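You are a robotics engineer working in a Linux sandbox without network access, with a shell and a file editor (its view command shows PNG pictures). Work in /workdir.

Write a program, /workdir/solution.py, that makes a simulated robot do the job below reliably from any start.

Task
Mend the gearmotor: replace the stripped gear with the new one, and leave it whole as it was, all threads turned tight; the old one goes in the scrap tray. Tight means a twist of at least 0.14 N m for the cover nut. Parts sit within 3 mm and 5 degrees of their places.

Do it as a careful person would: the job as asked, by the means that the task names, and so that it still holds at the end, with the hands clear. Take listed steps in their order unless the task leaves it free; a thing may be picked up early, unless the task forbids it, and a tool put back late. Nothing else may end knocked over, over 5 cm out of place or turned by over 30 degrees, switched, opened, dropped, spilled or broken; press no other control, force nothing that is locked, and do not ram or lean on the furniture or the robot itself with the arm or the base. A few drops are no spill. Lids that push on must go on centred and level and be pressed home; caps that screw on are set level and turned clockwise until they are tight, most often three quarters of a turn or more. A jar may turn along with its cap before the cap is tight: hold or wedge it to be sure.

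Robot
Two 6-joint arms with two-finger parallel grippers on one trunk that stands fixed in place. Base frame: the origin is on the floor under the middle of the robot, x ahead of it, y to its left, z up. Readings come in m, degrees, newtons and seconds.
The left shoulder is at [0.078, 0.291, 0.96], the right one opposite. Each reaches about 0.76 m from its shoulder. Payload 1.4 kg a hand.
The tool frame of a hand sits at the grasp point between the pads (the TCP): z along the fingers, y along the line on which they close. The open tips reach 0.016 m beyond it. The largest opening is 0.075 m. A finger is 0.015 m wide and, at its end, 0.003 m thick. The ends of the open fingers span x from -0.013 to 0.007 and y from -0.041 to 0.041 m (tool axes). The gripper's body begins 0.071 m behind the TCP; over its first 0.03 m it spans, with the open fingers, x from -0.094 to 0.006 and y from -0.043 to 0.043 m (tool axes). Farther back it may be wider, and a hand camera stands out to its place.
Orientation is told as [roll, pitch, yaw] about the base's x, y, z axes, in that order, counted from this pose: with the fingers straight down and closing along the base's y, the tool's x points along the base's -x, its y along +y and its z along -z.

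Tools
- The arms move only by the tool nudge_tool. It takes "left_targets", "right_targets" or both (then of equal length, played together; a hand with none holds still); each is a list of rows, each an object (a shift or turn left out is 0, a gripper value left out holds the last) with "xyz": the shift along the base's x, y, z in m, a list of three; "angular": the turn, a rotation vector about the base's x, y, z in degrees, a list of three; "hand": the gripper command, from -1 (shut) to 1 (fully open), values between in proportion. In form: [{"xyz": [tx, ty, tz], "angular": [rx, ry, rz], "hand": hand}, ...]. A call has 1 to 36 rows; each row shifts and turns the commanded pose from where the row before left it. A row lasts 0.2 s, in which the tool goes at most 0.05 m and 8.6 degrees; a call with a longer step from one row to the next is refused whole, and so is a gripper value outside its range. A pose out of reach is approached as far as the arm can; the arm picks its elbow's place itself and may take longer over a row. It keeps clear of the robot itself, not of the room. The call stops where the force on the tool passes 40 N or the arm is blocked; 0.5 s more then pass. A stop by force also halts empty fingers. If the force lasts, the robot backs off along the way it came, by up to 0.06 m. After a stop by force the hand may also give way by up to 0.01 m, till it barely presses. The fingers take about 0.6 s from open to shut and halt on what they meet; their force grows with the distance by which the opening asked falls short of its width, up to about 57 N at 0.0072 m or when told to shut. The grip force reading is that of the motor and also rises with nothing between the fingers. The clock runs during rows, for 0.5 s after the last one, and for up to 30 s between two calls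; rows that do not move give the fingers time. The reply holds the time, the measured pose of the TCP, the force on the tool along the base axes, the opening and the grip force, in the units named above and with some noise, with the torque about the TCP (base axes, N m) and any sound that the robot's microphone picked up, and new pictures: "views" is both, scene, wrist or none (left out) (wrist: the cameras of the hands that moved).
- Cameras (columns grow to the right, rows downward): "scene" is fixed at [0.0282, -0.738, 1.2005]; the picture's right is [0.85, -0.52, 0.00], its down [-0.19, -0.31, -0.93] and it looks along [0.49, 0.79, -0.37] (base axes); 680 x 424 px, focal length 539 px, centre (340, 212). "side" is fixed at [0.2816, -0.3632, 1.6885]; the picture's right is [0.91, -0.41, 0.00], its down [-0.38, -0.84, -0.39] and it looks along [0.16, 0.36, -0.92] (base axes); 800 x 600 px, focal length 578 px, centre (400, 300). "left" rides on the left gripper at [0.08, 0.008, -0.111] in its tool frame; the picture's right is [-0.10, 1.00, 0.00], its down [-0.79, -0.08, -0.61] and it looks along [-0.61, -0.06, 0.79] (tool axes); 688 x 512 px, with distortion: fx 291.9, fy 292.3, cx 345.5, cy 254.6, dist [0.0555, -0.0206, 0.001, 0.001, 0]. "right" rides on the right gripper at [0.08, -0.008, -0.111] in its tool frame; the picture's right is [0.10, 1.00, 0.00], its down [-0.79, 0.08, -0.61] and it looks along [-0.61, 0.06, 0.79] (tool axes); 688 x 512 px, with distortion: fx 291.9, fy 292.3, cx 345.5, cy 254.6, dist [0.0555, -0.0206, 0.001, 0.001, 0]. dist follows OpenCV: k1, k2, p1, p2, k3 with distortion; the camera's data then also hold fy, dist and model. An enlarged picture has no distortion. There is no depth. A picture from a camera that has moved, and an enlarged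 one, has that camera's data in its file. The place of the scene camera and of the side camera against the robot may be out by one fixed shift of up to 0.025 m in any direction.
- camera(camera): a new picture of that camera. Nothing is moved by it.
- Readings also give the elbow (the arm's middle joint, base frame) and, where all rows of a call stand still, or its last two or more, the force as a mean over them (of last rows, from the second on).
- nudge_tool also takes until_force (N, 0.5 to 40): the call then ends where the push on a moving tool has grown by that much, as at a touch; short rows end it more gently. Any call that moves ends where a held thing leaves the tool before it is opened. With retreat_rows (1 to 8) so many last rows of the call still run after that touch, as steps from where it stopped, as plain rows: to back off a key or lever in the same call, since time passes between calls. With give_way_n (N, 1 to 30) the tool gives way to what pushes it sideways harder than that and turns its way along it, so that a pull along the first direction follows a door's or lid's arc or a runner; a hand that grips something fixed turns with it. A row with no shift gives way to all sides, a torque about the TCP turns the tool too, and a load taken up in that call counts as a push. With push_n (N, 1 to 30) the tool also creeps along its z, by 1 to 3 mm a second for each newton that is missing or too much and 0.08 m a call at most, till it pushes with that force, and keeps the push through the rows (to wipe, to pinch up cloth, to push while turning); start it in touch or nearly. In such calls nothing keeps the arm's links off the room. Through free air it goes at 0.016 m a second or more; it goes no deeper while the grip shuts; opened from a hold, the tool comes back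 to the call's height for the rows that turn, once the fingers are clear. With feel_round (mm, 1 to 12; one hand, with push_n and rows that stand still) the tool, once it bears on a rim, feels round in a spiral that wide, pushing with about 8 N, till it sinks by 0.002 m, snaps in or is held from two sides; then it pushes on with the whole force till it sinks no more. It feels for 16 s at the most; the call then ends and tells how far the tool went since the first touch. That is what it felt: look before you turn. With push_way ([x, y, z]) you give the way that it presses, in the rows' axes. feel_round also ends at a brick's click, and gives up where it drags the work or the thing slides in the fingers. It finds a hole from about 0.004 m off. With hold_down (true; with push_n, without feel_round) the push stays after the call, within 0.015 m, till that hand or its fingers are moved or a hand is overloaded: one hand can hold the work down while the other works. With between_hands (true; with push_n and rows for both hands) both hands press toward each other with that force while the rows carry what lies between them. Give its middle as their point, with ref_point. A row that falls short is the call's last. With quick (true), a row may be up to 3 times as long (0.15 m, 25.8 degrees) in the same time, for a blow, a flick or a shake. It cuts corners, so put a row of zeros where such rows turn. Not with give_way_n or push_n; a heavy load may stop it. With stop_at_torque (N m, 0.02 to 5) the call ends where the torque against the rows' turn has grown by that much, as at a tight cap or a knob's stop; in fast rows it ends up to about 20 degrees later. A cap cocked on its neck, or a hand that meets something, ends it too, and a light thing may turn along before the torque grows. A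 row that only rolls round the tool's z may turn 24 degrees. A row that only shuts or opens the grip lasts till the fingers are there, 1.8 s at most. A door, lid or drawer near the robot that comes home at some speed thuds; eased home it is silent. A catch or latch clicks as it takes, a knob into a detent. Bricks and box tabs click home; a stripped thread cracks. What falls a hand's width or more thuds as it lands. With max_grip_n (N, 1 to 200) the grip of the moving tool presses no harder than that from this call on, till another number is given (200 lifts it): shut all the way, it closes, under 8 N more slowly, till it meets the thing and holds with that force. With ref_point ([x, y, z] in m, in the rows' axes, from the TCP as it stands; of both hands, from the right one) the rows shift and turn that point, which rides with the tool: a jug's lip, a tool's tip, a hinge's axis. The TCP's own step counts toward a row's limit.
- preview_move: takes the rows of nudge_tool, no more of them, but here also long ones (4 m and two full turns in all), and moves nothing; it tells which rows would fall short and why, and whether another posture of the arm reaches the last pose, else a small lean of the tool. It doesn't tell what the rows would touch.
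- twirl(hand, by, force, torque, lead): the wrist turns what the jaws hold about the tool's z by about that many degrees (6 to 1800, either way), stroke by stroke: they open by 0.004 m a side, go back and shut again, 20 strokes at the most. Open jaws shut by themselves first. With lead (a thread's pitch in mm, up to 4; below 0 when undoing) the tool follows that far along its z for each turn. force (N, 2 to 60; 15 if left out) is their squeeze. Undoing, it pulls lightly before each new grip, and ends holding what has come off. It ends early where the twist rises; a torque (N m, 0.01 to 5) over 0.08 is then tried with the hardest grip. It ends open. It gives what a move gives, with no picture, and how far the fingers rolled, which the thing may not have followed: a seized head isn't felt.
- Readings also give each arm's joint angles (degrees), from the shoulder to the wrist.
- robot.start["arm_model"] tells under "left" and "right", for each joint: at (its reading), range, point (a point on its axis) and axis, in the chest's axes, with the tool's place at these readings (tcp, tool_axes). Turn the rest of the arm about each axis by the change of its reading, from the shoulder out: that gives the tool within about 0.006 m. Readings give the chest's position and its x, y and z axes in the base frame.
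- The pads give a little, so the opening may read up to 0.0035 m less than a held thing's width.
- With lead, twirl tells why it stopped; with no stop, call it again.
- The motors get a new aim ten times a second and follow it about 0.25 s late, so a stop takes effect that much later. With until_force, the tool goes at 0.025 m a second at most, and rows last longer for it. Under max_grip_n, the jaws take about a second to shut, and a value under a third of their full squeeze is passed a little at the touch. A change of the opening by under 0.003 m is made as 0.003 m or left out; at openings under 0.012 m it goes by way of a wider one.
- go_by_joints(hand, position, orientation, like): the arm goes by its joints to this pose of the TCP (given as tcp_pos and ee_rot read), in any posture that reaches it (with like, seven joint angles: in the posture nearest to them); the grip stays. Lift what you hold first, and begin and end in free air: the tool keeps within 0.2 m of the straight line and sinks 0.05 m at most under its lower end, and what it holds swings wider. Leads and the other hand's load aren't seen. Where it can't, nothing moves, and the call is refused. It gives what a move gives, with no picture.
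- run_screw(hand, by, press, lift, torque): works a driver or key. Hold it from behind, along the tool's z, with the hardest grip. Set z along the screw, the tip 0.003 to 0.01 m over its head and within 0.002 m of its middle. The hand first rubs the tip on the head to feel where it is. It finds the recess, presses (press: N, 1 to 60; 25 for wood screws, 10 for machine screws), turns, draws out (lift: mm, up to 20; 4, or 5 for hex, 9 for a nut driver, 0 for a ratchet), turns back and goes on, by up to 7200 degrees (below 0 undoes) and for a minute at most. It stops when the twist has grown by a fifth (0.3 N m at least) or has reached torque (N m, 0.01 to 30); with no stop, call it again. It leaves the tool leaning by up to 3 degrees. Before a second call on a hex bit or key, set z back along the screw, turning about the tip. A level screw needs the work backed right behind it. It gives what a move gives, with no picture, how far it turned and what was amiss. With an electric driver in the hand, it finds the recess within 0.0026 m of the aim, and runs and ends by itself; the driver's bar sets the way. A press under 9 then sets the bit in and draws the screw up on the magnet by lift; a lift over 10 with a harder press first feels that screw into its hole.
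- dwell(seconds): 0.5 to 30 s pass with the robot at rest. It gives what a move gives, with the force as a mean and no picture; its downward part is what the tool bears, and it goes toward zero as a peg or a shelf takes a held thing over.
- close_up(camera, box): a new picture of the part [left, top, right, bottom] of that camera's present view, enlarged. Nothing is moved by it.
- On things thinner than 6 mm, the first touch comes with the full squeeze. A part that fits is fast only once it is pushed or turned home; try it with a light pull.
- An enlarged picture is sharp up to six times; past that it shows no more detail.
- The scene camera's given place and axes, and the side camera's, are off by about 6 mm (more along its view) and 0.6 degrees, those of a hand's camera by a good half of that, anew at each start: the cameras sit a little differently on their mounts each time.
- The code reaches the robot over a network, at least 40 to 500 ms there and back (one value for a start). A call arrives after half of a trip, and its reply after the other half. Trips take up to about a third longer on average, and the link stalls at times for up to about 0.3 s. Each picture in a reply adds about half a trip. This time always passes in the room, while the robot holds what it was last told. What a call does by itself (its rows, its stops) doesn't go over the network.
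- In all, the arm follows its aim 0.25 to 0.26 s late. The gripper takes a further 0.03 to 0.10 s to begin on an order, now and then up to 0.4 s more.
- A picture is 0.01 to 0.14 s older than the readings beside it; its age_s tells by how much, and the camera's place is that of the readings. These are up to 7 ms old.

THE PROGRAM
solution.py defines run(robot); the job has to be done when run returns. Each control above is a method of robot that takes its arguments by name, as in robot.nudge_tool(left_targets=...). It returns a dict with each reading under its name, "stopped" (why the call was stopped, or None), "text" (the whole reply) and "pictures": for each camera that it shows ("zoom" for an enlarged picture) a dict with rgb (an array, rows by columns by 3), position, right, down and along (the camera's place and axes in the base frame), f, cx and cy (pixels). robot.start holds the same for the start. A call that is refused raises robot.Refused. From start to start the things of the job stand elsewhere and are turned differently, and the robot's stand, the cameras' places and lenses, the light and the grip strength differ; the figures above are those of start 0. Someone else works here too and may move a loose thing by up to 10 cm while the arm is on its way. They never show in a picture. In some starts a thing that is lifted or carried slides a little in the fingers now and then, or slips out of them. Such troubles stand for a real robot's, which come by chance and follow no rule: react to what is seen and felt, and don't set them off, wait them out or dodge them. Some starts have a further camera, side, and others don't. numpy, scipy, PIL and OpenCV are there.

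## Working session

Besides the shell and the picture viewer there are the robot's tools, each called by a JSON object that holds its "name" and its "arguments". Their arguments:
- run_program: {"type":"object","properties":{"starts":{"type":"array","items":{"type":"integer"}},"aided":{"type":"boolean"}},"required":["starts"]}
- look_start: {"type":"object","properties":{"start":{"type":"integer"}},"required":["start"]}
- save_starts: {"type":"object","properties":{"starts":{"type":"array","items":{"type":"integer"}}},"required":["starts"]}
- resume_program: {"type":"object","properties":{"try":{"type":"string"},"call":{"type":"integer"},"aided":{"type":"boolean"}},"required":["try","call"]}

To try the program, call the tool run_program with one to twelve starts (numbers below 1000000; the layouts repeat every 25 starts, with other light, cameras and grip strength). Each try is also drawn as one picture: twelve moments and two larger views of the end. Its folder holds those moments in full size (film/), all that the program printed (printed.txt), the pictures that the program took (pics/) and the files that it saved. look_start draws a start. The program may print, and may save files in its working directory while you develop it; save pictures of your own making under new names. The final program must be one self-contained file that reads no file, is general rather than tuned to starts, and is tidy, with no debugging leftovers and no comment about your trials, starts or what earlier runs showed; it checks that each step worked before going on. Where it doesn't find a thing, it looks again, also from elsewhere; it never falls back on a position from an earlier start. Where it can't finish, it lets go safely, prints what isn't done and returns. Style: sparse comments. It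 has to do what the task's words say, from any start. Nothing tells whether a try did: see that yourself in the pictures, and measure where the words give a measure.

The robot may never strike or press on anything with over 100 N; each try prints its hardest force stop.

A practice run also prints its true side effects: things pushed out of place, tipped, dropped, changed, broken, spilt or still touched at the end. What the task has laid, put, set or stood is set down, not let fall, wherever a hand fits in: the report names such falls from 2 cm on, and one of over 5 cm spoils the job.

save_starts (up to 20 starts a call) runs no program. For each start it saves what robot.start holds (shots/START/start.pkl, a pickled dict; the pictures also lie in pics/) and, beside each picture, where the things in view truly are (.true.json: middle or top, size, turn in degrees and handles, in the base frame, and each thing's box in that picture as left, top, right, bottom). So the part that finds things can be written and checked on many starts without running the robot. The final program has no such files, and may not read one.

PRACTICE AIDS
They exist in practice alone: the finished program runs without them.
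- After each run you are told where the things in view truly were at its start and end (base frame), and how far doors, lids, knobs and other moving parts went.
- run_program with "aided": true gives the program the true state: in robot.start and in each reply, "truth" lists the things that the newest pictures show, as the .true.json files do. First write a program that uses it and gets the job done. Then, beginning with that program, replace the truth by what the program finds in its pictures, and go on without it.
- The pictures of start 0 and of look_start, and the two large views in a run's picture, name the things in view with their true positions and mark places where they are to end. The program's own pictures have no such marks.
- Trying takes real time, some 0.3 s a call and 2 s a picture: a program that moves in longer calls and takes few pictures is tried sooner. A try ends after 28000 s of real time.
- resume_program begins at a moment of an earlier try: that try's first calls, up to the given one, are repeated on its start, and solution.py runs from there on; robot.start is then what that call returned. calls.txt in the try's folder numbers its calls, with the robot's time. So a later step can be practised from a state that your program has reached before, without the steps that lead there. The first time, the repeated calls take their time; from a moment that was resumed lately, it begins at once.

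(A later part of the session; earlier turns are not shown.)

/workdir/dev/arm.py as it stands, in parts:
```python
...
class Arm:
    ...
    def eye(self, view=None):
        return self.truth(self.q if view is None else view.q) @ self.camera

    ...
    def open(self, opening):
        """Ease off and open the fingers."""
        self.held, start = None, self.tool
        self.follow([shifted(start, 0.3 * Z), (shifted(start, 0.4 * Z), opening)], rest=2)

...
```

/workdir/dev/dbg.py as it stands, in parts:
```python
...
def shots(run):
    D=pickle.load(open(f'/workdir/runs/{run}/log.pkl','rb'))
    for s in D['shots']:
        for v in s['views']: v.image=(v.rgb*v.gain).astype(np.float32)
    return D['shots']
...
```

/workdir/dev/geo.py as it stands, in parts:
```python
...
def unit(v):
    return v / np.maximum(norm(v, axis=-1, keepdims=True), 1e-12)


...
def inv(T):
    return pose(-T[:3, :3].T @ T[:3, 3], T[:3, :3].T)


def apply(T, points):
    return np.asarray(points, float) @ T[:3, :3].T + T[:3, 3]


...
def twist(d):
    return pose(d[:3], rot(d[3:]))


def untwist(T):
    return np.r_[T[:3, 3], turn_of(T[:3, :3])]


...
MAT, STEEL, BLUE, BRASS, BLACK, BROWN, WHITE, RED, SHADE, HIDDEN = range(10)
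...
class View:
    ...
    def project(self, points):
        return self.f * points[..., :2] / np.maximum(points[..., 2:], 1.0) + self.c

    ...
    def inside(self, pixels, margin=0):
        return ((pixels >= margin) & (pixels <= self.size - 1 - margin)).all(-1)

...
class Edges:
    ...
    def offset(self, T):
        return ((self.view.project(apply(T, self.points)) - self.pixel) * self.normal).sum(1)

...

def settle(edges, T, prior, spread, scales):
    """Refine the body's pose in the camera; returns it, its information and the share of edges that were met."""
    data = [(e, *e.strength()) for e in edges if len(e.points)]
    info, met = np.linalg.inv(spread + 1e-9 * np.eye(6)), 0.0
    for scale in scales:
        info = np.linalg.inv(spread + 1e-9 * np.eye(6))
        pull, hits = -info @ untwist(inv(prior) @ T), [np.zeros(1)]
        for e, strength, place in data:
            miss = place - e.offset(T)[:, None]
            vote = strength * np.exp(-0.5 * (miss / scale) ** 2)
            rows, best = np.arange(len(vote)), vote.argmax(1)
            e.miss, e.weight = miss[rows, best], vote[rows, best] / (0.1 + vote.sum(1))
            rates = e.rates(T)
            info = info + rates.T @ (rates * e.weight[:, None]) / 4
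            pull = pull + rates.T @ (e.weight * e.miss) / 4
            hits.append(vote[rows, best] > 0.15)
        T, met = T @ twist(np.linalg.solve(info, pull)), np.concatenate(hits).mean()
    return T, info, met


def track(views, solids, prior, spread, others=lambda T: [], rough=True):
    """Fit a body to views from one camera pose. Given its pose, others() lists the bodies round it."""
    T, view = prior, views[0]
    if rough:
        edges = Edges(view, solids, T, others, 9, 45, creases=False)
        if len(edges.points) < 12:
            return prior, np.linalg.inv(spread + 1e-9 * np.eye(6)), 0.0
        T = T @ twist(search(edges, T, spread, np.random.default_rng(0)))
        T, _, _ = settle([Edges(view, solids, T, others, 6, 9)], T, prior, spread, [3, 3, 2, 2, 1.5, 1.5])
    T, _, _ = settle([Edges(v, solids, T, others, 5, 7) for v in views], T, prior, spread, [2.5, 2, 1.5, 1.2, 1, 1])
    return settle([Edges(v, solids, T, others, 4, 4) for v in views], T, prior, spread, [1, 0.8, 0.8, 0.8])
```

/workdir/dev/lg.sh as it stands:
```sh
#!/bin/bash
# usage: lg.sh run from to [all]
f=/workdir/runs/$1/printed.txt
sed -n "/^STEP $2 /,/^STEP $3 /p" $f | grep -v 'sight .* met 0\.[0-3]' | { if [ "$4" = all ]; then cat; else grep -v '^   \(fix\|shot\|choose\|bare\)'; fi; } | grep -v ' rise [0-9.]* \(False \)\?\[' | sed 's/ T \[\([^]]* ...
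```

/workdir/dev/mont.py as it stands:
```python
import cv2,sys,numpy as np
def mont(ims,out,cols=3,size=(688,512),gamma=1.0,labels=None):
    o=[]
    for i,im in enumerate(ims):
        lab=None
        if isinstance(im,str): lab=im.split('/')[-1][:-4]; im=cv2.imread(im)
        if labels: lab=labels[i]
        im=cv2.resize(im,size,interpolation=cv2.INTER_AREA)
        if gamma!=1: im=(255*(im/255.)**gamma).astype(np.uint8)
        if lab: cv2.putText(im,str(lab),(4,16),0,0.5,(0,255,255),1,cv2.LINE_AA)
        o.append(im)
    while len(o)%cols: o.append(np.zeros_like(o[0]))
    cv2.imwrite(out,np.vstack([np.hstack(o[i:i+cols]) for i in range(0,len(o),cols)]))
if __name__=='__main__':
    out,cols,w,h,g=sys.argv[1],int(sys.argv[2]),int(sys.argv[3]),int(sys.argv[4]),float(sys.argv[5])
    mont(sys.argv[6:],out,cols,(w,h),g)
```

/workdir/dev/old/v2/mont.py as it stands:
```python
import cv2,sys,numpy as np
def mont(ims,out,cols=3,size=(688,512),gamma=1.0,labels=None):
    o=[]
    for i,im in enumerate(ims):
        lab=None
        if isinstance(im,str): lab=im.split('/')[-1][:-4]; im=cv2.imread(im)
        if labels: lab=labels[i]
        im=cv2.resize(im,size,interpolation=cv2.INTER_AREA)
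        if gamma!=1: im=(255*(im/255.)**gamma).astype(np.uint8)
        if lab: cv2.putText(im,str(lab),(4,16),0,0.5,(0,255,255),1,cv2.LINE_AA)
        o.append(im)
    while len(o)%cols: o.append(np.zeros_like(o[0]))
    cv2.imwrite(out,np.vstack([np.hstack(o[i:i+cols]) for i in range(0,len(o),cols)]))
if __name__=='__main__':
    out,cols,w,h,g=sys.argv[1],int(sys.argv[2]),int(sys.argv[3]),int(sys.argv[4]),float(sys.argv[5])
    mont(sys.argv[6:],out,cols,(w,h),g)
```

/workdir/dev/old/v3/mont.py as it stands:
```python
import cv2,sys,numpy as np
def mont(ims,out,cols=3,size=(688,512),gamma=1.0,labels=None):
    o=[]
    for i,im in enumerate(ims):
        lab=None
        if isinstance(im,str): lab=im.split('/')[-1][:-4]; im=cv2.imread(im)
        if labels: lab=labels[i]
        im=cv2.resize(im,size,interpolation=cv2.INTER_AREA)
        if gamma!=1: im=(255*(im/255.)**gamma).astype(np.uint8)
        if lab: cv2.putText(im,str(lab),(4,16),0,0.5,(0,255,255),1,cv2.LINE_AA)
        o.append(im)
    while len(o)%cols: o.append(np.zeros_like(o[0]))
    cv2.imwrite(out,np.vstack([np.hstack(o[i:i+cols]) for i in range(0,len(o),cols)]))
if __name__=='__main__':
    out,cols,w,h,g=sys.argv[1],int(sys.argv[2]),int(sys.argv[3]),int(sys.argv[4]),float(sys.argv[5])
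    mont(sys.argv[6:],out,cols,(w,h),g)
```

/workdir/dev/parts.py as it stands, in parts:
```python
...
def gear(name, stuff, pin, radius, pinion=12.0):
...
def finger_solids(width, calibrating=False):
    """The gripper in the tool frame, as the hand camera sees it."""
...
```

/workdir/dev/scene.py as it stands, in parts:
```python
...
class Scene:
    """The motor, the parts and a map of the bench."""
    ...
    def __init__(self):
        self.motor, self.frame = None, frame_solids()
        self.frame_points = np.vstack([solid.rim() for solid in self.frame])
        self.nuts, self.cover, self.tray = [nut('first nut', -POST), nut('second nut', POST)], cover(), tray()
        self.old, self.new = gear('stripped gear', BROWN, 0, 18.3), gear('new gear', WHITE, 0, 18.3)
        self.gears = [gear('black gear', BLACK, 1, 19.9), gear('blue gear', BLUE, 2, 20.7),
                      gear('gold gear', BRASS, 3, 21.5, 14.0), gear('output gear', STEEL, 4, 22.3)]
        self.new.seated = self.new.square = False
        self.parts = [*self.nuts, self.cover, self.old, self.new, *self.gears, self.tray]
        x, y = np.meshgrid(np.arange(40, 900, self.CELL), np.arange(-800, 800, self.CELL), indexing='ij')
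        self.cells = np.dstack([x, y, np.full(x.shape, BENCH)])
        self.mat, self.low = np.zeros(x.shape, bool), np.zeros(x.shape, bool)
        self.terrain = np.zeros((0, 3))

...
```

View /tmp/m1.png

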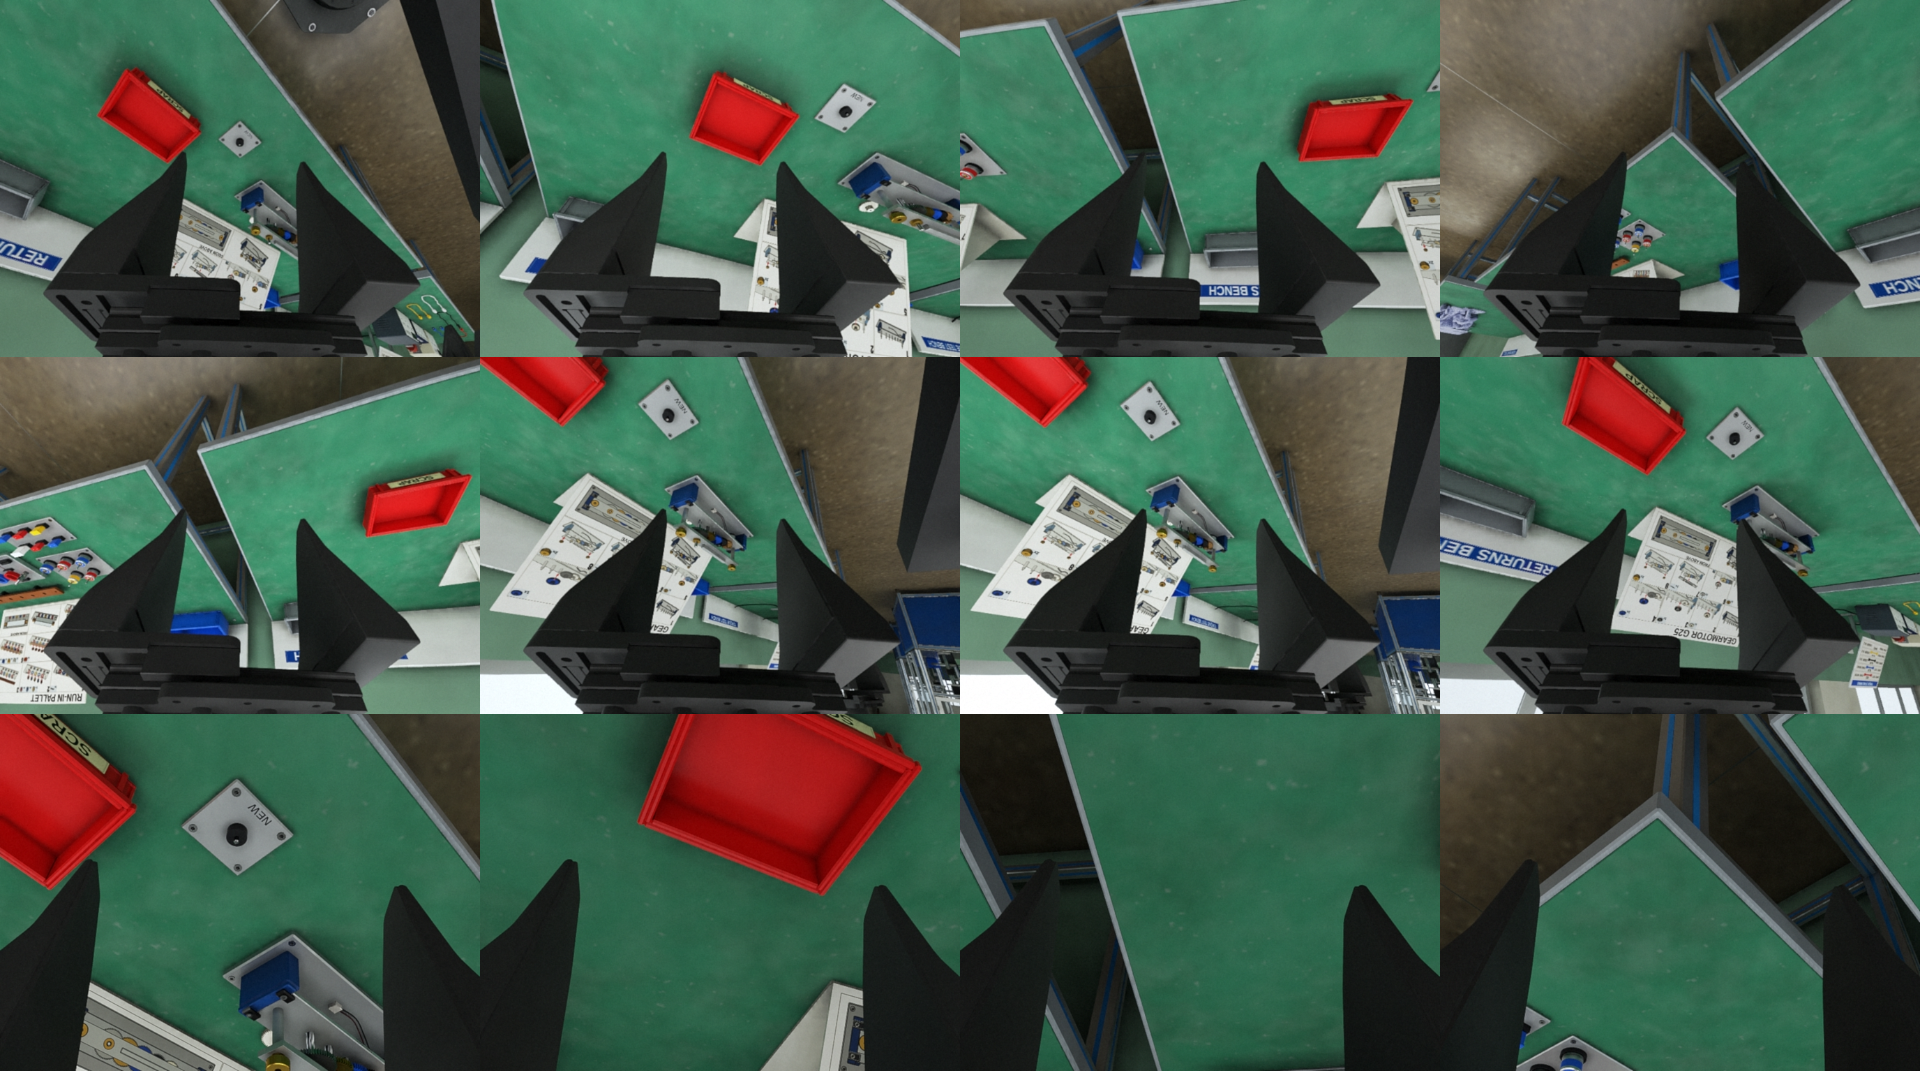

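```bash
cd /workdir; cat dev/t_sh.py dev/dbg.py; cat runs/027_start0/calls.txt | head -5; ls -la runs/027_start0/*.pkl | head -3; ls runs/027_start0; free -m
```

```text
from dbg import *
import sys
def ovl(s,k=2,half=(330,240),vi=1):
    sc=Scene(); P={p.name:p for p in sc.parts}
    name=s['tag'].split(' ',1)[1]; p=P[name]; v=s['views'][vi]
    M=inv(s['eye'])@s['motor']; hand=[(finger_solids(v.width),inv(s['camera']))]
    B={n:(P[n].solids,inv(s['eye'])@W) for n,(st,W) in s['parts'].items() if W is not None}
    if s['held']: B[s['held']]=(P[s['held']].solids,inv(s['camera'])@s['hold'])
    T=B[name][1]
    im=overlay(v,[(sc.frame,M,hand+list(B.values())),(p.solids,T,hand+[(sc.frame,M)]+[b for n,b in B.items() if n!=name])],k)
    return crop(im,v,apply(T,Z*0),k,half)
if __name__=='__main__':
    S=shots(sys.argv[1]); 
    if len(sys.argv)==2: print([(i,s['tag']) for i,s in enumerate(S)])
    else:
        I=[int(x) for x in sys.argv[2:]]; mont([ovl(S[i]) for i in I],'/tmp/m1.png',min(3,len(I)) if len(I)!=4 else 2,(660,480),labels=[f'{i} '+S[i]['tag'] for i in I])
import json,cv2,pickle,sys,numpy as np
from job import *
from mont import mont
np.set_printoptions(suppress=True,linewidth=200,precision=2)
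def load(path):
    path=path[:-4] if path.endswith('.png') else path
    p=json.load(open(path+'.json')); p['rgb']=cv2.imread(path+'.png')[:,:,::-1]; return View(p)
def shots(run):
    D=pickle.load(open(f'/workdir/runs/{run}/log.pkl','rb'))
    for s in D['shots']:
        for v in s['views']: v.image=(v.rgb*v.gain).astype(np.float32)
    return D['shots']
def overlay(view,items,k=2,gamma=0.8):
    im=cv2.resize(np.clip(view.image,0,255).astype(np.uint8)[:,:,::-1],None,fx=k,fy=k,interpolation=cv2.INTER_CUBIC)
    if gamma!=1: im=(255*(im/255.)**gamma).astype(np.uint8)
    for solids,T,others in items:
        e=Edges(view,solids,T,others if callable(others) else (lambda T:others),4,4)
        if not len(e.points): continue
        settle([e],T,T,np.eye(6)*1e-8,[1])
        for p,w in zip(e.pixel,e.weight):
            cv2.circle(im,tuple(np.round(((p+0.5)*k-0.5)*16).astype(int)),14,(255,0,255) if w>0.45 else (0,0,255),-1,cv2.LINE_AA,4)
    return im
def crop(im,view,p,k,half):
    c=((view.project(p)+0.5)*k).astype(int)
    return cv2.getRectSubPix(im,(2*half[0],2*half[1]),(float(c[0]),float(c[1])))
1 1.2 s nudge_tool
2 4.1 s nudge_tool
3 5.3 s nudge_tool
4 8.6 s nudge_tool
5 11.6 s nudge_tool
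-rw-r--r-- 1 agent agent 147933951 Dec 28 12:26 runs/027_start0/log.pkl
-rw-r--r-- 1 agent agent   2717012 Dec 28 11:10 runs/027_start0/state0.pkl
-rw-r--r-- 1 agent agent   2717403 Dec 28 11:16 runs/027_start0/state1.pkl
calls.txt
film
film.png
log.pkl
pics
printed.txt
solution.py
state0.pkl
state1.pkl
state10.pkl
state11.pkl
state12.pkl
state13.pkl
state14.pkl
state15.pkl
state2.pkl
state3.pkl
state4.pkl
state5.pkl
state6.pkl
state7.pkl
state8.pkl
state9.pkl
               total        used        free      shared  buff/cache   available
Mem:            3984         322        3424          13         464        3662
Swap:              0           0           0
```

```bash
cd /workdir/dev; cat > t_rad.py <<'E'
from dbg import *
import collections,io,contextlib
res=collections.defaultdict(list)
for run in sys.argv[1:]:
    S=shots(run); sc=Scene(); P={p.name:p for p in sc.parts}
    for i,s in enumerate(S):
        kind,name=s['tag'].split(' ',1)
        if kind not in('over','seated','tight','scrapped') or name not in P: continue
        p=P[name]; st,W=s['parts'][name]
        if W is None: continue
        z0=(s['motor']@p.home)[2,3] if st else BENCH+4*(kind=='scrapped')
        v=s['views'][1]; M=inv(s['eye'])@s['motor']; hand=[(finger_solids(v.width),inv(s['camera']))]
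        B=[(P[n].solids,inv(s['eye'])@X_) for n,(st_,X_) in s['parts'].items() if X_ is not None and n!=name]
        others=hand+[(sc.frame,M)]+B
        sp=np.diag([4,4,6,1,1,2 if name=='cover' else .001])**2
        T,info,met=track(s['views'][::-1] if p.radius<50 else s['views'],p.solids,inv(s['eye'])@W,sp,lambda T:others)
        G=s['eye']@T; e=s['eye'][:3,3]
        if met<0.7: continue
        res[name,st].append(((e[2]-z0)/(e[2]-G[2,3]),G[2,3]-z0,norm(T[:3,3]),run[9:]))
    del S
for k,v in sorted(res.items()):
    print(k,'median %.3f'%np.median([a[0] for a in v]),' '.join('%.3f(%.1f@%d/%s)'%a for a in v[:14]))
E
python t_rad.py 027_start0 027_start16 027_start23 027_start6
```

```text
('black gear', False) median 1.006 1.002(0.4@269/0) 1.004(0.6@174/0) 1.008(1.7@250/23) 1.013(1.6@168/23)
('black gear', True) median 0.998 0.998(-0.3@172/0) 1.003(0.4@172/0) 0.990(-1.3@173/16) 0.998(-0.2@164/23) 0.996(-0.5@171/23)
('blue gear', False) median 1.004 0.999(-0.2@267/0) 1.002(0.6@264/0) 1.009(1.3@172/0) 1.004(0.8@241/23) 1.012(1.2@166/23)
('blue gear', True) median 0.999 1.005(0.8@172/0) 0.994(-0.9@175/0) 1.007(1.1@174/16) 0.999(-0.1@168/23) 0.999(-0.2@173/6)
('cover', False) median 1.011 1.004(0.8@249/0) 0.968(-4.0@172/0) 1.011(2.0@226/23) 1.021(4.0@236/23) 1.038(3.9@166/23)
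('cover', True) median 1.007 1.006(0.7@167/0) 1.003(0.4@172/0) 1.008(1.2@174/16) 1.007(0.6@167/23) 1.010(1.1@168/23) 1.014(2.2@176/6)
('first nut', False) median 0.997 0.998(-0.6@263/0) 0.997(-0.4@170/0) 0.997(-0.7@261/23) 0.993(-0.9@169/23)
('first nut', True) median 0.996 0.996(-0.5@173/0) 0.996(-0.6@175/23)
('gold gear', False) median 1.008 1.006(1.2@249/0) 1.008(0.9@168/0) 1.009(1.8@241/23) 1.008(0.8@167/23)
('gold gear', True) median 1.000 1.002(0.2@169/0) 0.998(-0.3@170/0) 1.000(-0.0@169/23) 1.000(-0.0@169/23)
('new gear', False) median 1.051 1.058(14.3@260/0) 1.061(10.0@184/0) 1.058(14.4@263/0) 1.059(9.6@184/0) 1.051(11.5@247/0) 1.046(6.4@173/0) 1.053(11.9@247/0) 1.043(6.0@172/0) 1.064(15.5@252/16) 1.052(12.4@253/16) 1.052(8.3@178/16) 1.050(12.3@259/16) 1.055(8.7@178/16) 1.051(12.5@259/16)
('new gear', True) median 1.005 0.971(-4.4@186/0) 1.039(4.7@170/23)
('output gear', False) median 1.006 1.006(1.4@250/0) 1.012(1.5@179/0) 1.005(1.0@240/23) 1.002(0.3@176/23)
('output gear', True) median 0.998 0.997(-0.4@179/0) 0.998(-0.2@181/0) 0.999(-0.1@190/16)
('second nut', False) median 1.003 1.005(1.0@243/0) 1.004(0.4@167/0) 0.994(-1.2@245/0) 1.004(0.4@168/0) 1.000(0.0@255/23) 1.002(0.2@167/23)
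('second nut', True) median 1.009 1.017(1.8@174/0) 1.001(0.1@173/23)
('stripped gear', False) median 1.032 1.058(4.7@166/0) 0.994(-0.9@183/16) 1.032(2.6@163/23)
('stripped gear', True) median 1.016 1.025(1.8@163/0) 1.008(0.9@171/16)
```

```bash
cd /workdir; W=190 bash dev/lg.sh 027_start23 13 14 all | grep -v 'choose\|bare' | head -90
```

```text
STEP 13 call 367 real 2084
== refit cover at 681.4
 fix right True 0.81 maha 3.2 dtool [ 1.08 -1.75 -1.34] [-0.45 -0.09 -0.25] [ 41. 23. 104. 24. 117. -41.]
 shot 45 over cover
 sight cover met 0.86 colour 1.0 d [ 1.28 4.37 1.82 -0.39 -0.19 0.54]
 fix right True 0.72 maha 5.1 dtool [ 1.61 -1.12 -1.09] [-0.23 -0.32 -0.24] [ 40. 36. 110. 7. 119. -42.]
 shot 46 over cover
 sight cover met 0.5 colour 0.95 d [ 1.72 11.46 -0.87 -0.04 0.15 0.12]
 692.7 r at cover [ -1.05 -139.89 11.27] w 19.7 F [ 1.8 0.4 -0.4] T[-0.01 0.03 0. ] 
 694.0 r gripped [ -0.63 -139.9 11.14] w 7.0 F [-0.5 -0.1 0. ] T[ 0.1 -0.04 -0.01] 
 fix right True 0.87 maha 0.9 dtool [ 0.32 0.21 -0.93] [ 0.03 -0.05 0.1 ] [ 29. 55. 48. 56. 123. -53.]
 shot 47 held cover
 sight cover met 0.6 colour 0.82 d [-1.78 -0.22 0.26 0.9 0.11 0.14]
 703.5 r pushed -0.9 [ -1.37 1.65 116.59] w 7.0 F [-1.2 -1.1 0.7] T[-0.04 0.01 0.02] 
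 706.0 r pushed 0.0 [ -1.42 2.35 117.5 ] w 7.0 F [-0.1 0.2 2.2] T[-0.1 0.06 -0.01] 
 713.3 r spiral -0.2 [ -2.95 2.82 117.45] w 7.0 F [1.5 0.1 2.9] T[-0.1 0.01 -0.03] 
 fix right True 0.88 maha 0.9 dtool [ 0.2 -0.26 -0.55] [-0.05 0.02 -0.08] [ 29. 56. 47. 57. 123. -53.]
 shot 48 held cover
 sight cover met 0.68 colour 0.81 d [-0.93 0.13 0.14 3.56 -0.38 0.07]
 718.7 r pushed -0.6 [ -0.36 4.3 117.13] w 7.0 F [-3.7 -1.6 1.7] T[-0.1 -0.07 -0.04] 
 731.5 r spiral -0.4 [ -1.97 3.98 117.32] w 7.0 F [3.4 0.9 4.8] T[-0.2 0.01 0.01] 
 fix right True 0.89 maha 2.6 dtool [-0.17 -0.58 0.09] [-0.18 0.02 -0.12] [ 29. 61. 36. 65. 125. -53.]
 shot 49 held cover
 sight cover met 0.67 colour 0.79 d [ 0.01 0.03 0.19 0.51 -0.51 0.02]
 736.7 r pushed 0.1 [ -2.51 3.43 117.79] w 7.0 F [1.7 0.3 0.3] T[-0.02 0.04 0.04] 
 749.6 r spiral -0.0 [ -3.51 3.59 117.68] w 7.0 F [4.3 2.1 2.6] T[-0.12 0.07 0.04] 
 fix right True 0.9 maha 2.6 dtool [-0.22 -0.36 -0.34] [-0.14 0.06 -0.1 ] [ 28. 63. 34. 66. 126. -53.]
 shot 50 held cover
 sight cover met 0.68 colour 0.75 d [-0.13 0.01 -0.08 0.4 -1.12 0.1 ]
 754.9 r pushed 0.0 [ -2.38 3.25 117.65] w 7.0 F [0.6 0.5 2. ] T[-0.11 0. -0.01] 
 775.1 r spiral -0.1 [ -2.88 5.05 117.55] w 7.0 F [2.2 1.4 0.8] T[-0.1 0.04 0.01] 
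Trouble: the cover would not go onto its pin.
 fix right True 0.78 maha 6.4 dtool [-0.55 -2.05 -0.17] [-0.19 0.5 -0.5 ] [ 38. 24. 101. 30. 123. -41.]
 shot 51 hover cover
 fix right True 0.78 maha 5.6 dtool [0.21 0.23 2.14] [-0.1 -0.36 0.24] [ 19. 17. 109. 42. 129. -64.]
 shot 52 hover cover
 787.6 r down 5 [ 128.7 -139.24 4.84] w 7.0 F [-1.4 -1.8 4.3] T[-0.06 -0.06 -0.03] 
 fix right True 0.77 maha 6.5 dtool [ 2.07 -0.53 -0.91] [-0.02 -0.19 -0.18] [ 21. 15. 115. 33. 126. -63.]
 shot 53 over cover
Trouble: the cover is not where it was.
 fix right True 0.86 maha 1.0 dtool [-1.33 -0.09 -0.36] [-0.08 0.27 0.03] [35. 42. 50. 64. 88. 0.]
 shot 54 search new gear
 sight cover met 0.44 colour 0.99 d [-2.05 1.06 0.38 10.7 2.37 2.6 ]
 sight cover met 0.42 colour 1.0 d [ 6.73 0.1 -1.7 -13.52 -2.02 2.92]
 sight cover met 0.94 colour 0.99 d [ 0.1 1.96 -0.07 -8.88 0.07 -0.6 ]
 found cover [-182.97 -209.31 -0.07] tilt 8.9
 shot 55 over cover
Trouble: the cover is not where it was.
 fix left True 0.9 maha 2.8 dtool [-0.87 0.65 1.09] [-0.04 0.12 0.23] [-20. 23. 86. 64. 90. -3.]
 shot 56 search new gear
 sight cover met 0.85 colour 0.97 d [-0.21 4.22 -0.62 2.17 0.1 -0.78]
 sight cover met 0.68 colour 0.87 d [ 6.19 -4.78 -2.63 -2.65 2.88 -1.36]
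 sight cover met 0.68 colour 0.87 d [ 6.4 -3.77 -2.86 -2.98 2.63 8.63]
 found cover [ 192.02 -135.41 -0.62] tilt 2.2
 shot 57 over cover
 sight cover met 0.94 colour 0.99 d [ 3.1 1.17 3.68 0.03 -0.39 -0.05]
 shot 58 over cover
 sight cover met 0.92 colour 1.0 d [-2.75 0.6 0.2 -0. -0.01 0.14]
 831.8 l at cover [ 193.29 -133.93 14.58] w 18.6 F [-1. 1.2 0.1] T[0.01 0.01 0. ] 
 833.1 l gripped [ 193.45 -133.83 14.52] w 7.0 F [-0.5 -0.1 0.6] T[-0.06 -0.02 0.06] 
 fix left True 0.89 maha 1.1 dtool [-0.68 0.46 -0.84] [ 0.24 0.06 -0.14] [-25. 54. 48. 66. 63. 61.]
 shot 59 held cover
 sight cover met 0.9 colour 1.0 d [-0.09 -0.05 -0.05 0.12 -0.01 0.01]
 843.1 l pushed -13.1 [ -0.26 -1.28 104.32] w 7.0 F [-0.5 0.1 -0.1] T[0.04 0.03 0.02] 
 844.4 l waggle 9.7 by 0: 1.4 [-1.15 -1.26 94.84] w 7.0 F [ 0.7 0. -0.4] T[0.02 0.02 0.05] 
 845.7 l waggle -1.0 by 0: 0.1 [-1.23 -0.89 93.44] w 7.0 F [ 0.3 -0.7 6.4] T[0.29 0.08 0.01] 
 fix left True 0.93 maha 2.9 dtool [ 0.1 0.49 -0.52] [ 0.27 -0.14 0.06] [-25. 53. 50. 63. 63. 61.]
 shot 60 seated cover
 sight cover met 0.88 colour 1.0 d [-0.94 -0.82 1.02 0.19 0.19 0.11]
STEP 14 call 446 real 2669
```

```bash
cd /workdir/dev; python t_sh.py 027_start23 45 46 47 48 53 54
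```

```text
(no output)
```

View /tmp/m1.png

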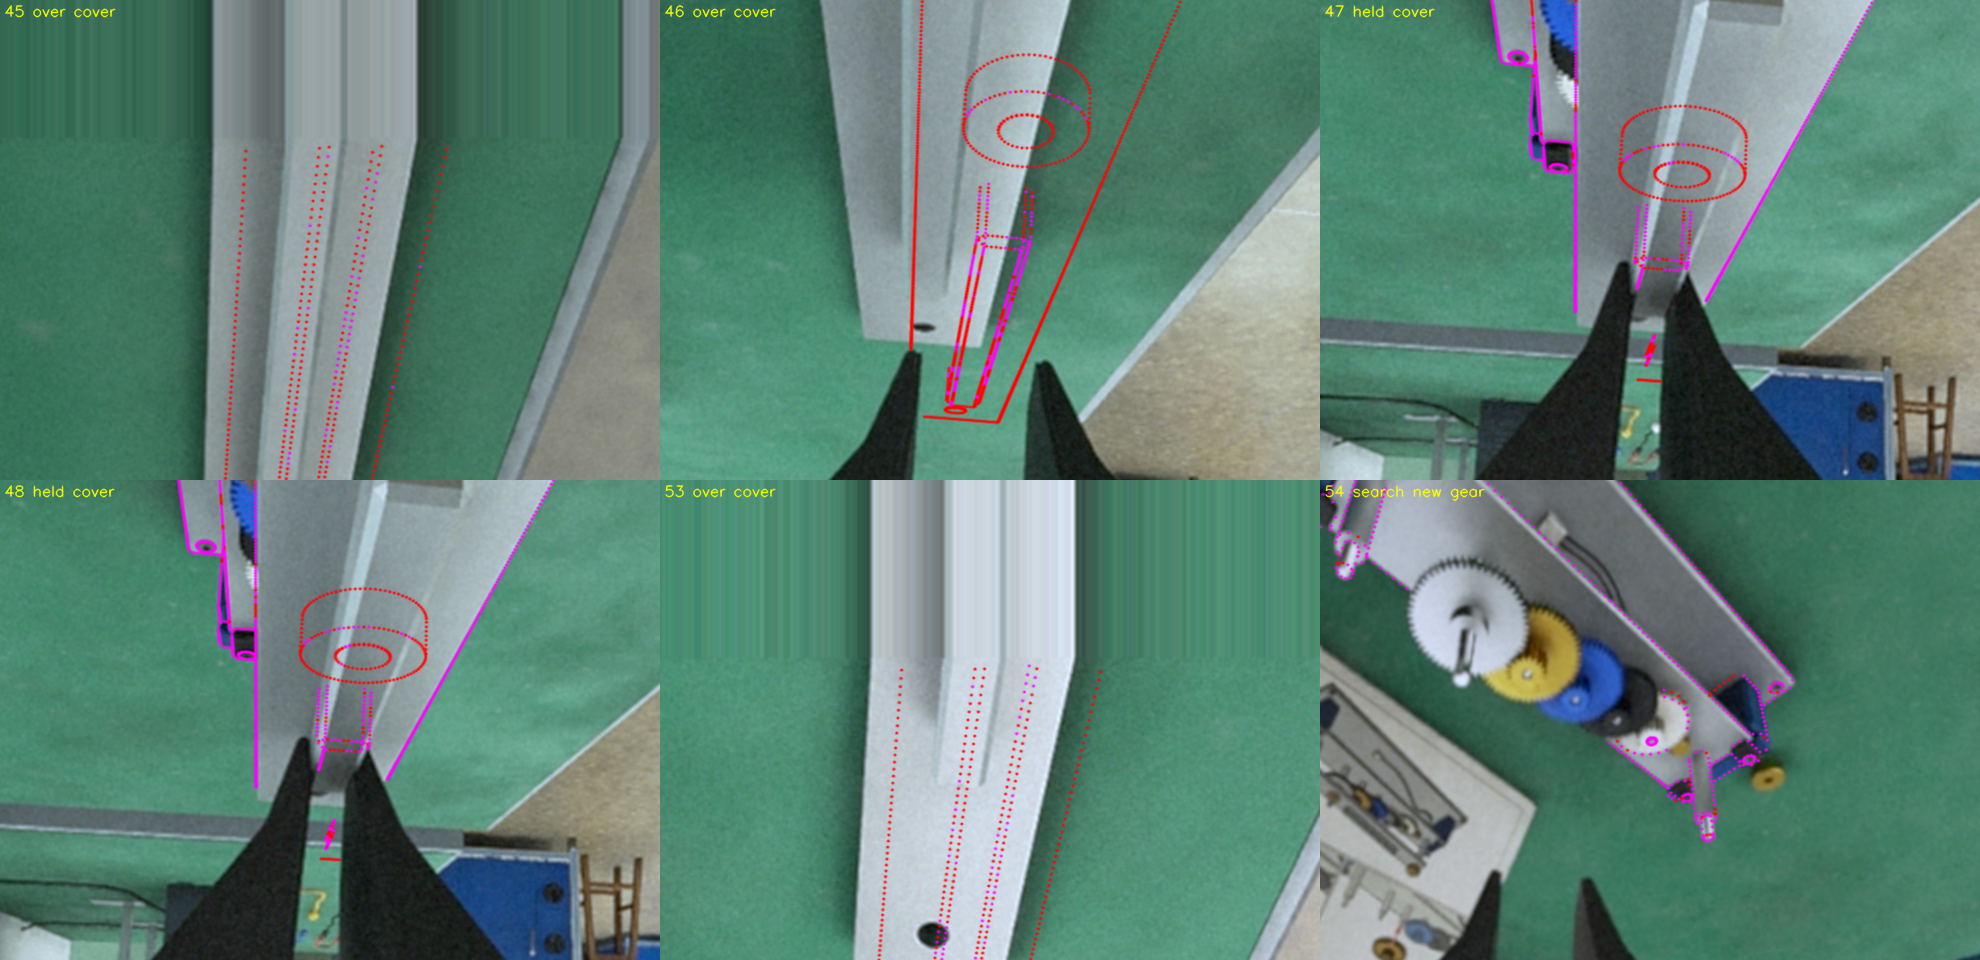

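```bash
cd /workdir/dev; mkdir -p old/v4; cp *.py old/v4/; python - <<'E'
import re
s=open('geo.py').read()
old=s[s.index('def settle('):s.index('def track(')]
new='''def settle(edges, T, prior, spread, scales):
    """Refine the body's pose in the camera. Returns it, its information and the share of edges that were met,
    among those across its x or its y, whichever is less."""
    data = [(e, *e.strength()) for e in edges if len(e.points)]
    for scale in scales:
        info = np.linalg.inv(spread + 1e-9 * np.eye(6))
        pull, hits, count = -info @ untwist(inv(prior) @ T), np.zeros(2), np.full(2, 1.5)
        for e, strength, place in data:
            miss = place - e.offset(T)[:, None]
            vote = strength * np.exp(-0.5 * (miss / scale) ** 2)
            rows, best = np.arange(len(vote)), vote.argmax(1)
            e.miss, e.weight = miss[rows, best], vote[rows, best] / (0.1 + vote.sum(1))
            rates = e.rates(T)
            info = info + rates.T @ (rates * e.weight[:, None]) / 4
            pull = pull + rates.T @ (e.weight * e.miss) / 4
            across = unit(rates[:, :2]) ** 2
            hits, count = hits + (vote[rows, best] > 0.15) @ across, count + across.sum(0)
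        T = T @ twist(np.linalg.solve(info, pull))
    return T, info, (hits / count).min()


'''
s=s.replace(old,new); open('geo.py','w').write(s)
s=open('scene.py').read()
s=s.replace("gear('stripped gear', BROWN, 0, 18.3), gear('new gear', WHITE, 0, 18.3)","gear('stripped gear', BROWN, 0, 19.0), gear('new gear', WHITE, 0, 19.25)")
open('scene.py','w').write(s)
E
cat > t_met.py <<'E'
from dbg import *
import collections
res=collections.defaultdict(list)
for run in sys.argv[1:]:
    S=shots(run); sc=Scene(); P={p.name:p for p in sc.parts}
    for i,s in enumerate(S):
        kind,name=s['tag'].split(' ',1)
        M=inv(s['eye'])@s['motor']; v=s['views'][1]; hand=[(finger_solids(v.width),inv(s['camera']))]
        B={n:(P[n].solids,inv(s['eye'])@X_) for n,(st_,X_) in s['parts'].items() if X_ is not None}
        if s['held']: B[s['held']]=(P[s['held']].solids,inv(s['camera'])@s['hold'])
        if s['views'][0].inside(s['views'][0].project(apply(M,sc.frame_points))).mean()>0.2:
            T,info,met=track(s['views'] if s['views'][0] is not s['views'][1] else s['views'][:1],sc.frame,M,np.diag([1,1,1,.3,.3,.3])**2,lambda T:hand+list(B.values()))
            res['motor',''].append((met,i,run[9:]))
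        if kind not in('over','seated','tight','scrapped','held') or name not in B: continue
        p=P[name]
        others=hand+[(sc.frame,M)]+[b for n,b in B.items() if n!=name]
        sp=np.diag([4,4,3,1,1,2 if name=='cover' else .001])**2
        T,info,met=track(s['views'][::-1] if p.radius<50 else s['views'],p.solids,B[name][1],sp,lambda T:others)
        res[name,'held' if kind=='held' else 'seated' if s['parts'][name][0] else 'bench'].append((met,i,run[9:]))
    del S
for k,v in sorted(res.items()):
    print(k,'median %.2f'%np.median([a[0] for a in v]),' '.join('%.2f(%d/%s)'%a for a in sorted(v)[:12]))
E
python t_met.py 027_start0 027_start16 027_start23 027_start6
```

```text
('black gear', 'bench') median 0.84 0.80(44/0) 0.83(28/23) 0.86(43/0) 0.87(29/23)
('black gear', 'held') median 0.69 0.61(45/0) 0.78(30/23)
('black gear', 'seated') median 0.72 0.58(12/6) 0.70(15/23) 0.72(13/16) 0.73(12/0) 0.75(46/0) 0.85(31/23)
('blue gear', 'bench') median 0.79 0.01(48/0) 0.78(52/0) 0.79(47/0) 0.79(53/0) 0.86(32/23) 0.87(33/23)
('blue gear', 'held') median 0.84 0.78(54/0) 0.84(34/23) 0.88(35/23)
('blue gear', 'seated') median 0.70 0.64(13/23) 0.67(55/0) 0.70(10/6) 0.71(10/0) 0.71(36/23) 0.72(11/16)
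('cover', 'bench') median 0.74 0.02(55/23) 0.03(53/23) 0.04(46/23) 0.65(45/23) 0.84(65/0) 0.84(58/23) 0.89(57/23) 0.89(64/0)
('cover', 'held') median 0.15 0.12(49/23) 0.14(47/23) 0.15(48/23) 0.15(50/23) 0.85(59/23) 0.92(66/0)
('cover', 'seated') median 0.84 0.70(4/0) 0.75(4/6) 0.84(60/23) 0.84(4/16) 0.85(67/0) 0.85(4/23)
('first nut', 'bench') median 0.86 0.83(61/23) 0.85(62/23) 0.86(68/0) 0.88(69/0)
('first nut', 'held') median 0.83 0.78(70/0) 0.88(63/23)
('first nut', 'seated') median 0.91 0.90(64/23) 0.91(71/0)
('gold gear', 'bench') median 0.90 0.85(56/0) 0.90(37/23) 0.90(57/0) 0.94(38/23)
('gold gear', 'held') median 0.87 0.87(58/0) 0.88(39/23)
('gold gear', 'seated') median 0.75 0.60(8/6) 0.64(9/16) 0.73(59/0) 0.77(8/0) 0.80(40/23) 0.82(11/23)
('motor', '') median 0.81 0.00(12/16) 0.01(65/0) 0.27(4/6) 0.49(29/23) 0.50(67/23) 0.50(80/0) 0.53(72/0) 0.54(14/0) 0.57(60/0) 0.57(22/23) 0.57(73/0) 0.58(21/23)
('new gear', 'bench') median 0.83 0.08(21/16) 0.36(18/16) 0.44(20/23) 0.55(21/23) 0.79(26/16) 0.80(24/23) 0.81(30/0) 0.81(23/0) 0.82(47/16) 0.82(41/16) 0.82(23/16) 0.83(46/16)
('new gear', 'held') median 0.76 0.66(26/23) 0.74(35/0) 0.76(34/0) 0.76(25/23) 0.76(37/0) 0.78(36/0) 0.84(41/0)
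('new gear', 'seated') median 0.73 0.71(27/23) 0.74(42/0)
('output gear', 'bench') median 0.82 0.79(61/0) 0.82(60/0) 0.82(41/23) 0.84(42/23)
('output gear', 'held') median 0.63 0.54(43/23) 0.71(62/0)
('output gear', 'seated') median 0.68 0.55(44/23) 0.56(9/23) 0.66(6/6) 0.70(7/16) 0.75(6/0) 0.79(63/0)
('second nut', 'bench') median 0.84 0.80(72/0) 0.81(65/23) 0.81(79/0) 0.87(66/23) 0.89(73/0) 0.91(80/0)
('second nut', 'held') median 0.92 0.84(67/23) 0.89(74/0) 0.91(77/0) 0.92(81/0) 0.93(76/0) 0.93(75/0)
('second nut', 'seated') median 0.91 0.88(68/23) 0.94(82/0)
('stripped gear', 'bench') median 0.84 0.84(19/23) 0.84(17/16) 0.91(16/0)
('stripped gear', 'seated') median 0.74 0.69(17/23) 0.74(15/16) 0.75(14/0)
```

```bash
cd /workdir/dev; grep -n -B1 'shot 12 ' ../runs/027_start16/printed.txt | cut -c1-200; grep -n -B1 'shot 65 ' ../runs/027_start0/printed.txt | cut -c1-200;  grep -n -B1 'shot 4 ' ../runs/027_start6/printed.txt | cut -c1-200; grep -h ' fix .* False' ../runs/027*/printed.txt | cut -c1-150; W=170 bash lg.sh 027_start0 15 16 all | grep -v 'nip\|choose' | head -70; python t_sh.py 027_start0 74 75 76 77 81 70
```

```text
143-   fix right False wide 0.0 maha 0.0 dtool [0. 0. 0.] [0. 0. 0.] [ 28.  51.  51.  74.  92. 102.]
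144:   shot 12 hover blue gear
439-   fix left True  0.84 maha 22.1 dtool [ 2.78 -0.9  -4.18] [-0.14 -0.45 -0.24] [-28.  37.  99.  31.  71.  58.]
440:   shot 65 over cover
93-   fix left True  0.9 maha 6.4 dtool [ 0.29 -0.31  1.41] [-0.09  0.14  0.03] [ -4.  44.  68.  69.  91. -95.]
94:   shot 4 over cover
   fix right False wide 0.0 maha 0.0 dtool [0. 0. 0.] [0. 0. 0.] [ 28.  51.  51.  74.  92. 102.]
STEP 15 call 545 real 3437
== fasten second nut at 1125.5
 fix right True 0.63 maha 7.9 dtool [-0.69 1. 1.32] [-0.19 -0.27 -0.14] [29. 31. 90. 26. 75. 27.]
 shot 72 over second nut
 sight second nut met 0.86 colour 0.83 d [ 2.91 0.95 0.85 -0.55 -0.16 0. ]
 fix right True 0.65 maha 13.5 dtool [ 2.13 -0.17 -0.79] [ 0.45 -0.38 0.14] [29. 42. 97. 8. 75. 26.]
 shot 73 over second nut
 sight second nut met 0.93 colour 0.61 d [-0.19 0.99 -0.4 0.18 -0.17 -0. ]
 1143.8 r at second nut [171.23 2.35 6.63] w 31.3 F [-0.6 -0.6 0.5] T[ 0.01 -0.01 -0.03] 
 1145.3 r gripped [170.96 2.17 7.17] w 18.3 F [-0.8 -0.8 -0.1] T[ 0.01 -0.01 0.04] 
 fix right True 0.85 maha 3.8 dtool [-1.76 -1.56 0.3 ] [-0.27 0.35 -0.11] [34. 37. 81. 27. 89. 2.]
 fix right True 0.88 maha 5.7 dtool [-0.58 -1.68 -5.26] [-0.54 0.4 -0.03] [40. 58. 41. 69. 60. 79.]
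 stroke right 30 -38 107
 fix right True 0.92 maha 4.5 dtool [ 1.97 -0.79 2.15] [ 0.34 -0.79 0.14] [ 28. 57. 43. 68. 119. -74.]
 shot 74 held second nut
 sight second nut met 0.93 colour 0.91 d [-1.36 0.59 0.75 0.22 1.4 0. ]
 1162.4 r pushed 0 [ 95.44 0.99 108.91] w 18.3 F [0.3 0.3 4.1] T[-0.04 0.02 0.02] 
 1165.4 r turned [ 96.56 6.46 105.06] w 18.3 F [-0.8 -1.4 -0.3] T[-0.01 -0.01 0. ] 
 1166.9 r pulled, short by 1.0 [ 98.2 1.66 117.43] w 18.3 F [-2.9 -3.5 -0.5] T[-0.01 -0.05 0.03] 
 fix right True 0.92 maha 3.3 dtool [-0.68 -1.16 -1.83] [-0.26 0.25 -0.07] [ 27. 57. 44. 67. 121. -75.]
 shot 75 held second nut
 sight second nut met 0.95 colour 0.9 d [-0.73 -0.04 0.24 0.02 0.88 -0. ]
 1178.4 r pushed 2.5 [ 94.18 0.58 103.42] w 18.3 F [0.4 0.2 1.5] T[ 0.01 -0.01 -0.03] 
 1181.5 r turned [ 97.07 4.96 103.24] w 18.3 F [-1.2 -2.4 -1.1] T[ 0.03 -0.03 0. ] 
 1182.9 r pulled, short by -0.5 [ 97.3 0.33 118.96] w 18.3 F [-0.8 -1.6 -0.7] T[ 0. -0.02 0.04] 
 fix right True 0.92 maha 0.3 dtool [ 0.03 -0.24 -0.18] [0.03 0.03 0.01] [ 27. 57. 44. 67. 122. -75.]
 shot 76 held second nut
 sight second nut met 0.94 colour 0.86 d [-0.48 -0.03 0.08 -0.14 1.6 -0. ]
 1197.1 r pushed 3 [ 92.71 2.77 103.71] w 18.3 F [2.1 0.9 0.5] T[-0.01 0.01 0.05] 
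 1200.2 r turned [ 97.21 4.41 102.83] w 18.3 F [-3.3 -4.2 -0.1] T[0.02 0.01 0.01] 
 1201.6 r pulled, short by 1.1 [ 97.43 -0.44 117.37] w 18.3 F [-0.5 -0.8 0.6] T[ 0.02 -0.03 -0.02] 
 fix right True 0.93 maha 0.4 dtool [ 0.2 0.03 -0.43] [-0.01 -0.02 0.06] [ 27. 57. 45. 66. 123. -75.]
 shot 77 held second nut
 sight second nut met 0.93 colour 0.83 d [ 0.67 0.04 -0.4 -0.12 -1.03 -0. ]
 1220.7 r pushed 4 [ 93.86 2.03 106.4 ] w 18.3 F [ 0.8 -0.1 1.2] T[-0.04 0.01 -0.01] 
 1223.7 r turned [ 94.26 3.54 102.86] w 18.3 F [-1.6 -2. 0.3] T[ 0.04 -0.04 -0.03] 
 1225.1 r pulled, short by 1.5 [ 97.08 0.94 116.94] w 18.3 F [-2.9 -3.8 -0.9] T[-0.01 -0.02 0. ] 
Trouble: the second nut would not take its thread.
 fix right True 0.85 maha 1.2 dtool [ 0.37 -0.59 -0.94] [ 0.03 0.05 -0.22] [45. 28. 94. 28. 67. 42.]
 shot 78 hover second nut
 bare 1.0 0 of 69
 1235.8 r down 5 [ 88.09 -71.66 -0.2 ] w 18.3 F [0.3 0.2 1.7] T[-0.04 0.02 0.03] 
 fix right True 0.85 maha 8.4 dtool [-0.16 1.79 -0.45] [ 0.15 -0.02 0.48] [44. 30. 91. 30. 70. 41.]
 shot 79 over second nut
 sight second nut met 0.88 colour 0.83 d [ 3.79 1.37 -1.01 -0.28 0.11 0. ]
 fix right True 0.69 maha 15.6 dtool [ 0.91 -0.68 0.39] [ 0.05 -0.8 -0.48] [44. 40. 98. 13. 69. 41.]
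 shot 80 over second nut
 sight second nut met 0.94 colour 0.62 d [-2.35 0.34 1.32 -0.11 -0.58 0. ]
 1253.2 r at second nut [ 87.41 -70.35 7.67] w 31.3 F [-0.6 -0.4 0.7] T[-0.02 0.04 0.04] 
 1254.7 r gripped [ 87.89 -71.02 7.23] w 18.3 F [-1.1 -0.5 -0.7] T[ 0.05 -0.02 0.02] 
 fix right True 0.86 maha 5.4 dtool [-2.38 0.93 1.32] [-0.03 0.27 0.2 ] [33. 36. 81. 27. 90. 2.]
 fix right True 0.88 maha 4.4 dtool [3.5 2.04 2.44] [ 0.55 -0.88 -0.04] [39. 55. 47. 66. 60. 78.]
 stroke right 30 -38 107
 fix right True 0.92 maha 2.4 dtool [ 0.68 -1.64 -0.71] [-0.03 -0.07 0.11] [ 27. 57. 43. 69. 119. -75.]
 shot 81 held second nut
 sight second nut met 0.95 colour 0.9 d [-1.65 -1.55 0.49 -0.11 1.92 -0. ]
 1271.5 r pushed 0 [ 98.82 0.32 105.84] w 18.3 F [-1.8 -1.1 1.1] T[ 0. -0.01 -0.03] 
 1274.5 r turned [100.66 -1.02 103.35] w 18.3 F [-1.3 -2.6 -0.9] T[-0.17 0.18 0.08] 
 1276.0 r pulled, short by 13.8 [101.23 -0.57 104.67] w 18.3 F [-0.9 -2.7 -4.5] T[ 0.04 -0.12 0.03] 
 follow: ['time: 1335.5', 'stops so far: 1', 'stopped in row 7 (right hand): the torque grew by the amount asked; the commanded pose is now the measured one'] q [37.02 41
 1335.5 r rise 1.90 True [100.28 3.41 103.03] w 18.6 F [1.1 0.8 2. ] T[ 0.26 -0.07 -0.08] 
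 follow: ['time: 1389.4', 'stops so far: 1', 'stopped in row 11 (right hand): the torque grew by the amount asked; the commanded pose is now the measured one'] q [36.96 4
 1389.4 r rise 0.61 True [ 99.78 3.29 103.24] w 18.6 F [1.6 0.2 2.9] T[ 0.28 -0.06 -0.05] 
 follow: ['time: 1410.5', 'stops so far: 1', 'stopped in row 7 (right hand): the torque grew by the amount asked; the commanded pose is now the measured one'] q [32.73 38
 1410.5 r rise 0.61 True [ 99.05 1.44 102.82] w 18.6 F [-0.1 -1.1 0.4] T[ 0.24 0.01 -0.07] 
 fix right True 0.74 maha 2.8 dtool [-0.34 -1.1 0.94] [-0.22 -0.12 0.01] [ 32. 38. 78. 30. 97. -11.]
 shot 82 tight second nut
 sight second nut met 0.88 colour 0.89 d [ 0.07 -0.36 0.77 0.34 0.18 -0. ]
DONE
```

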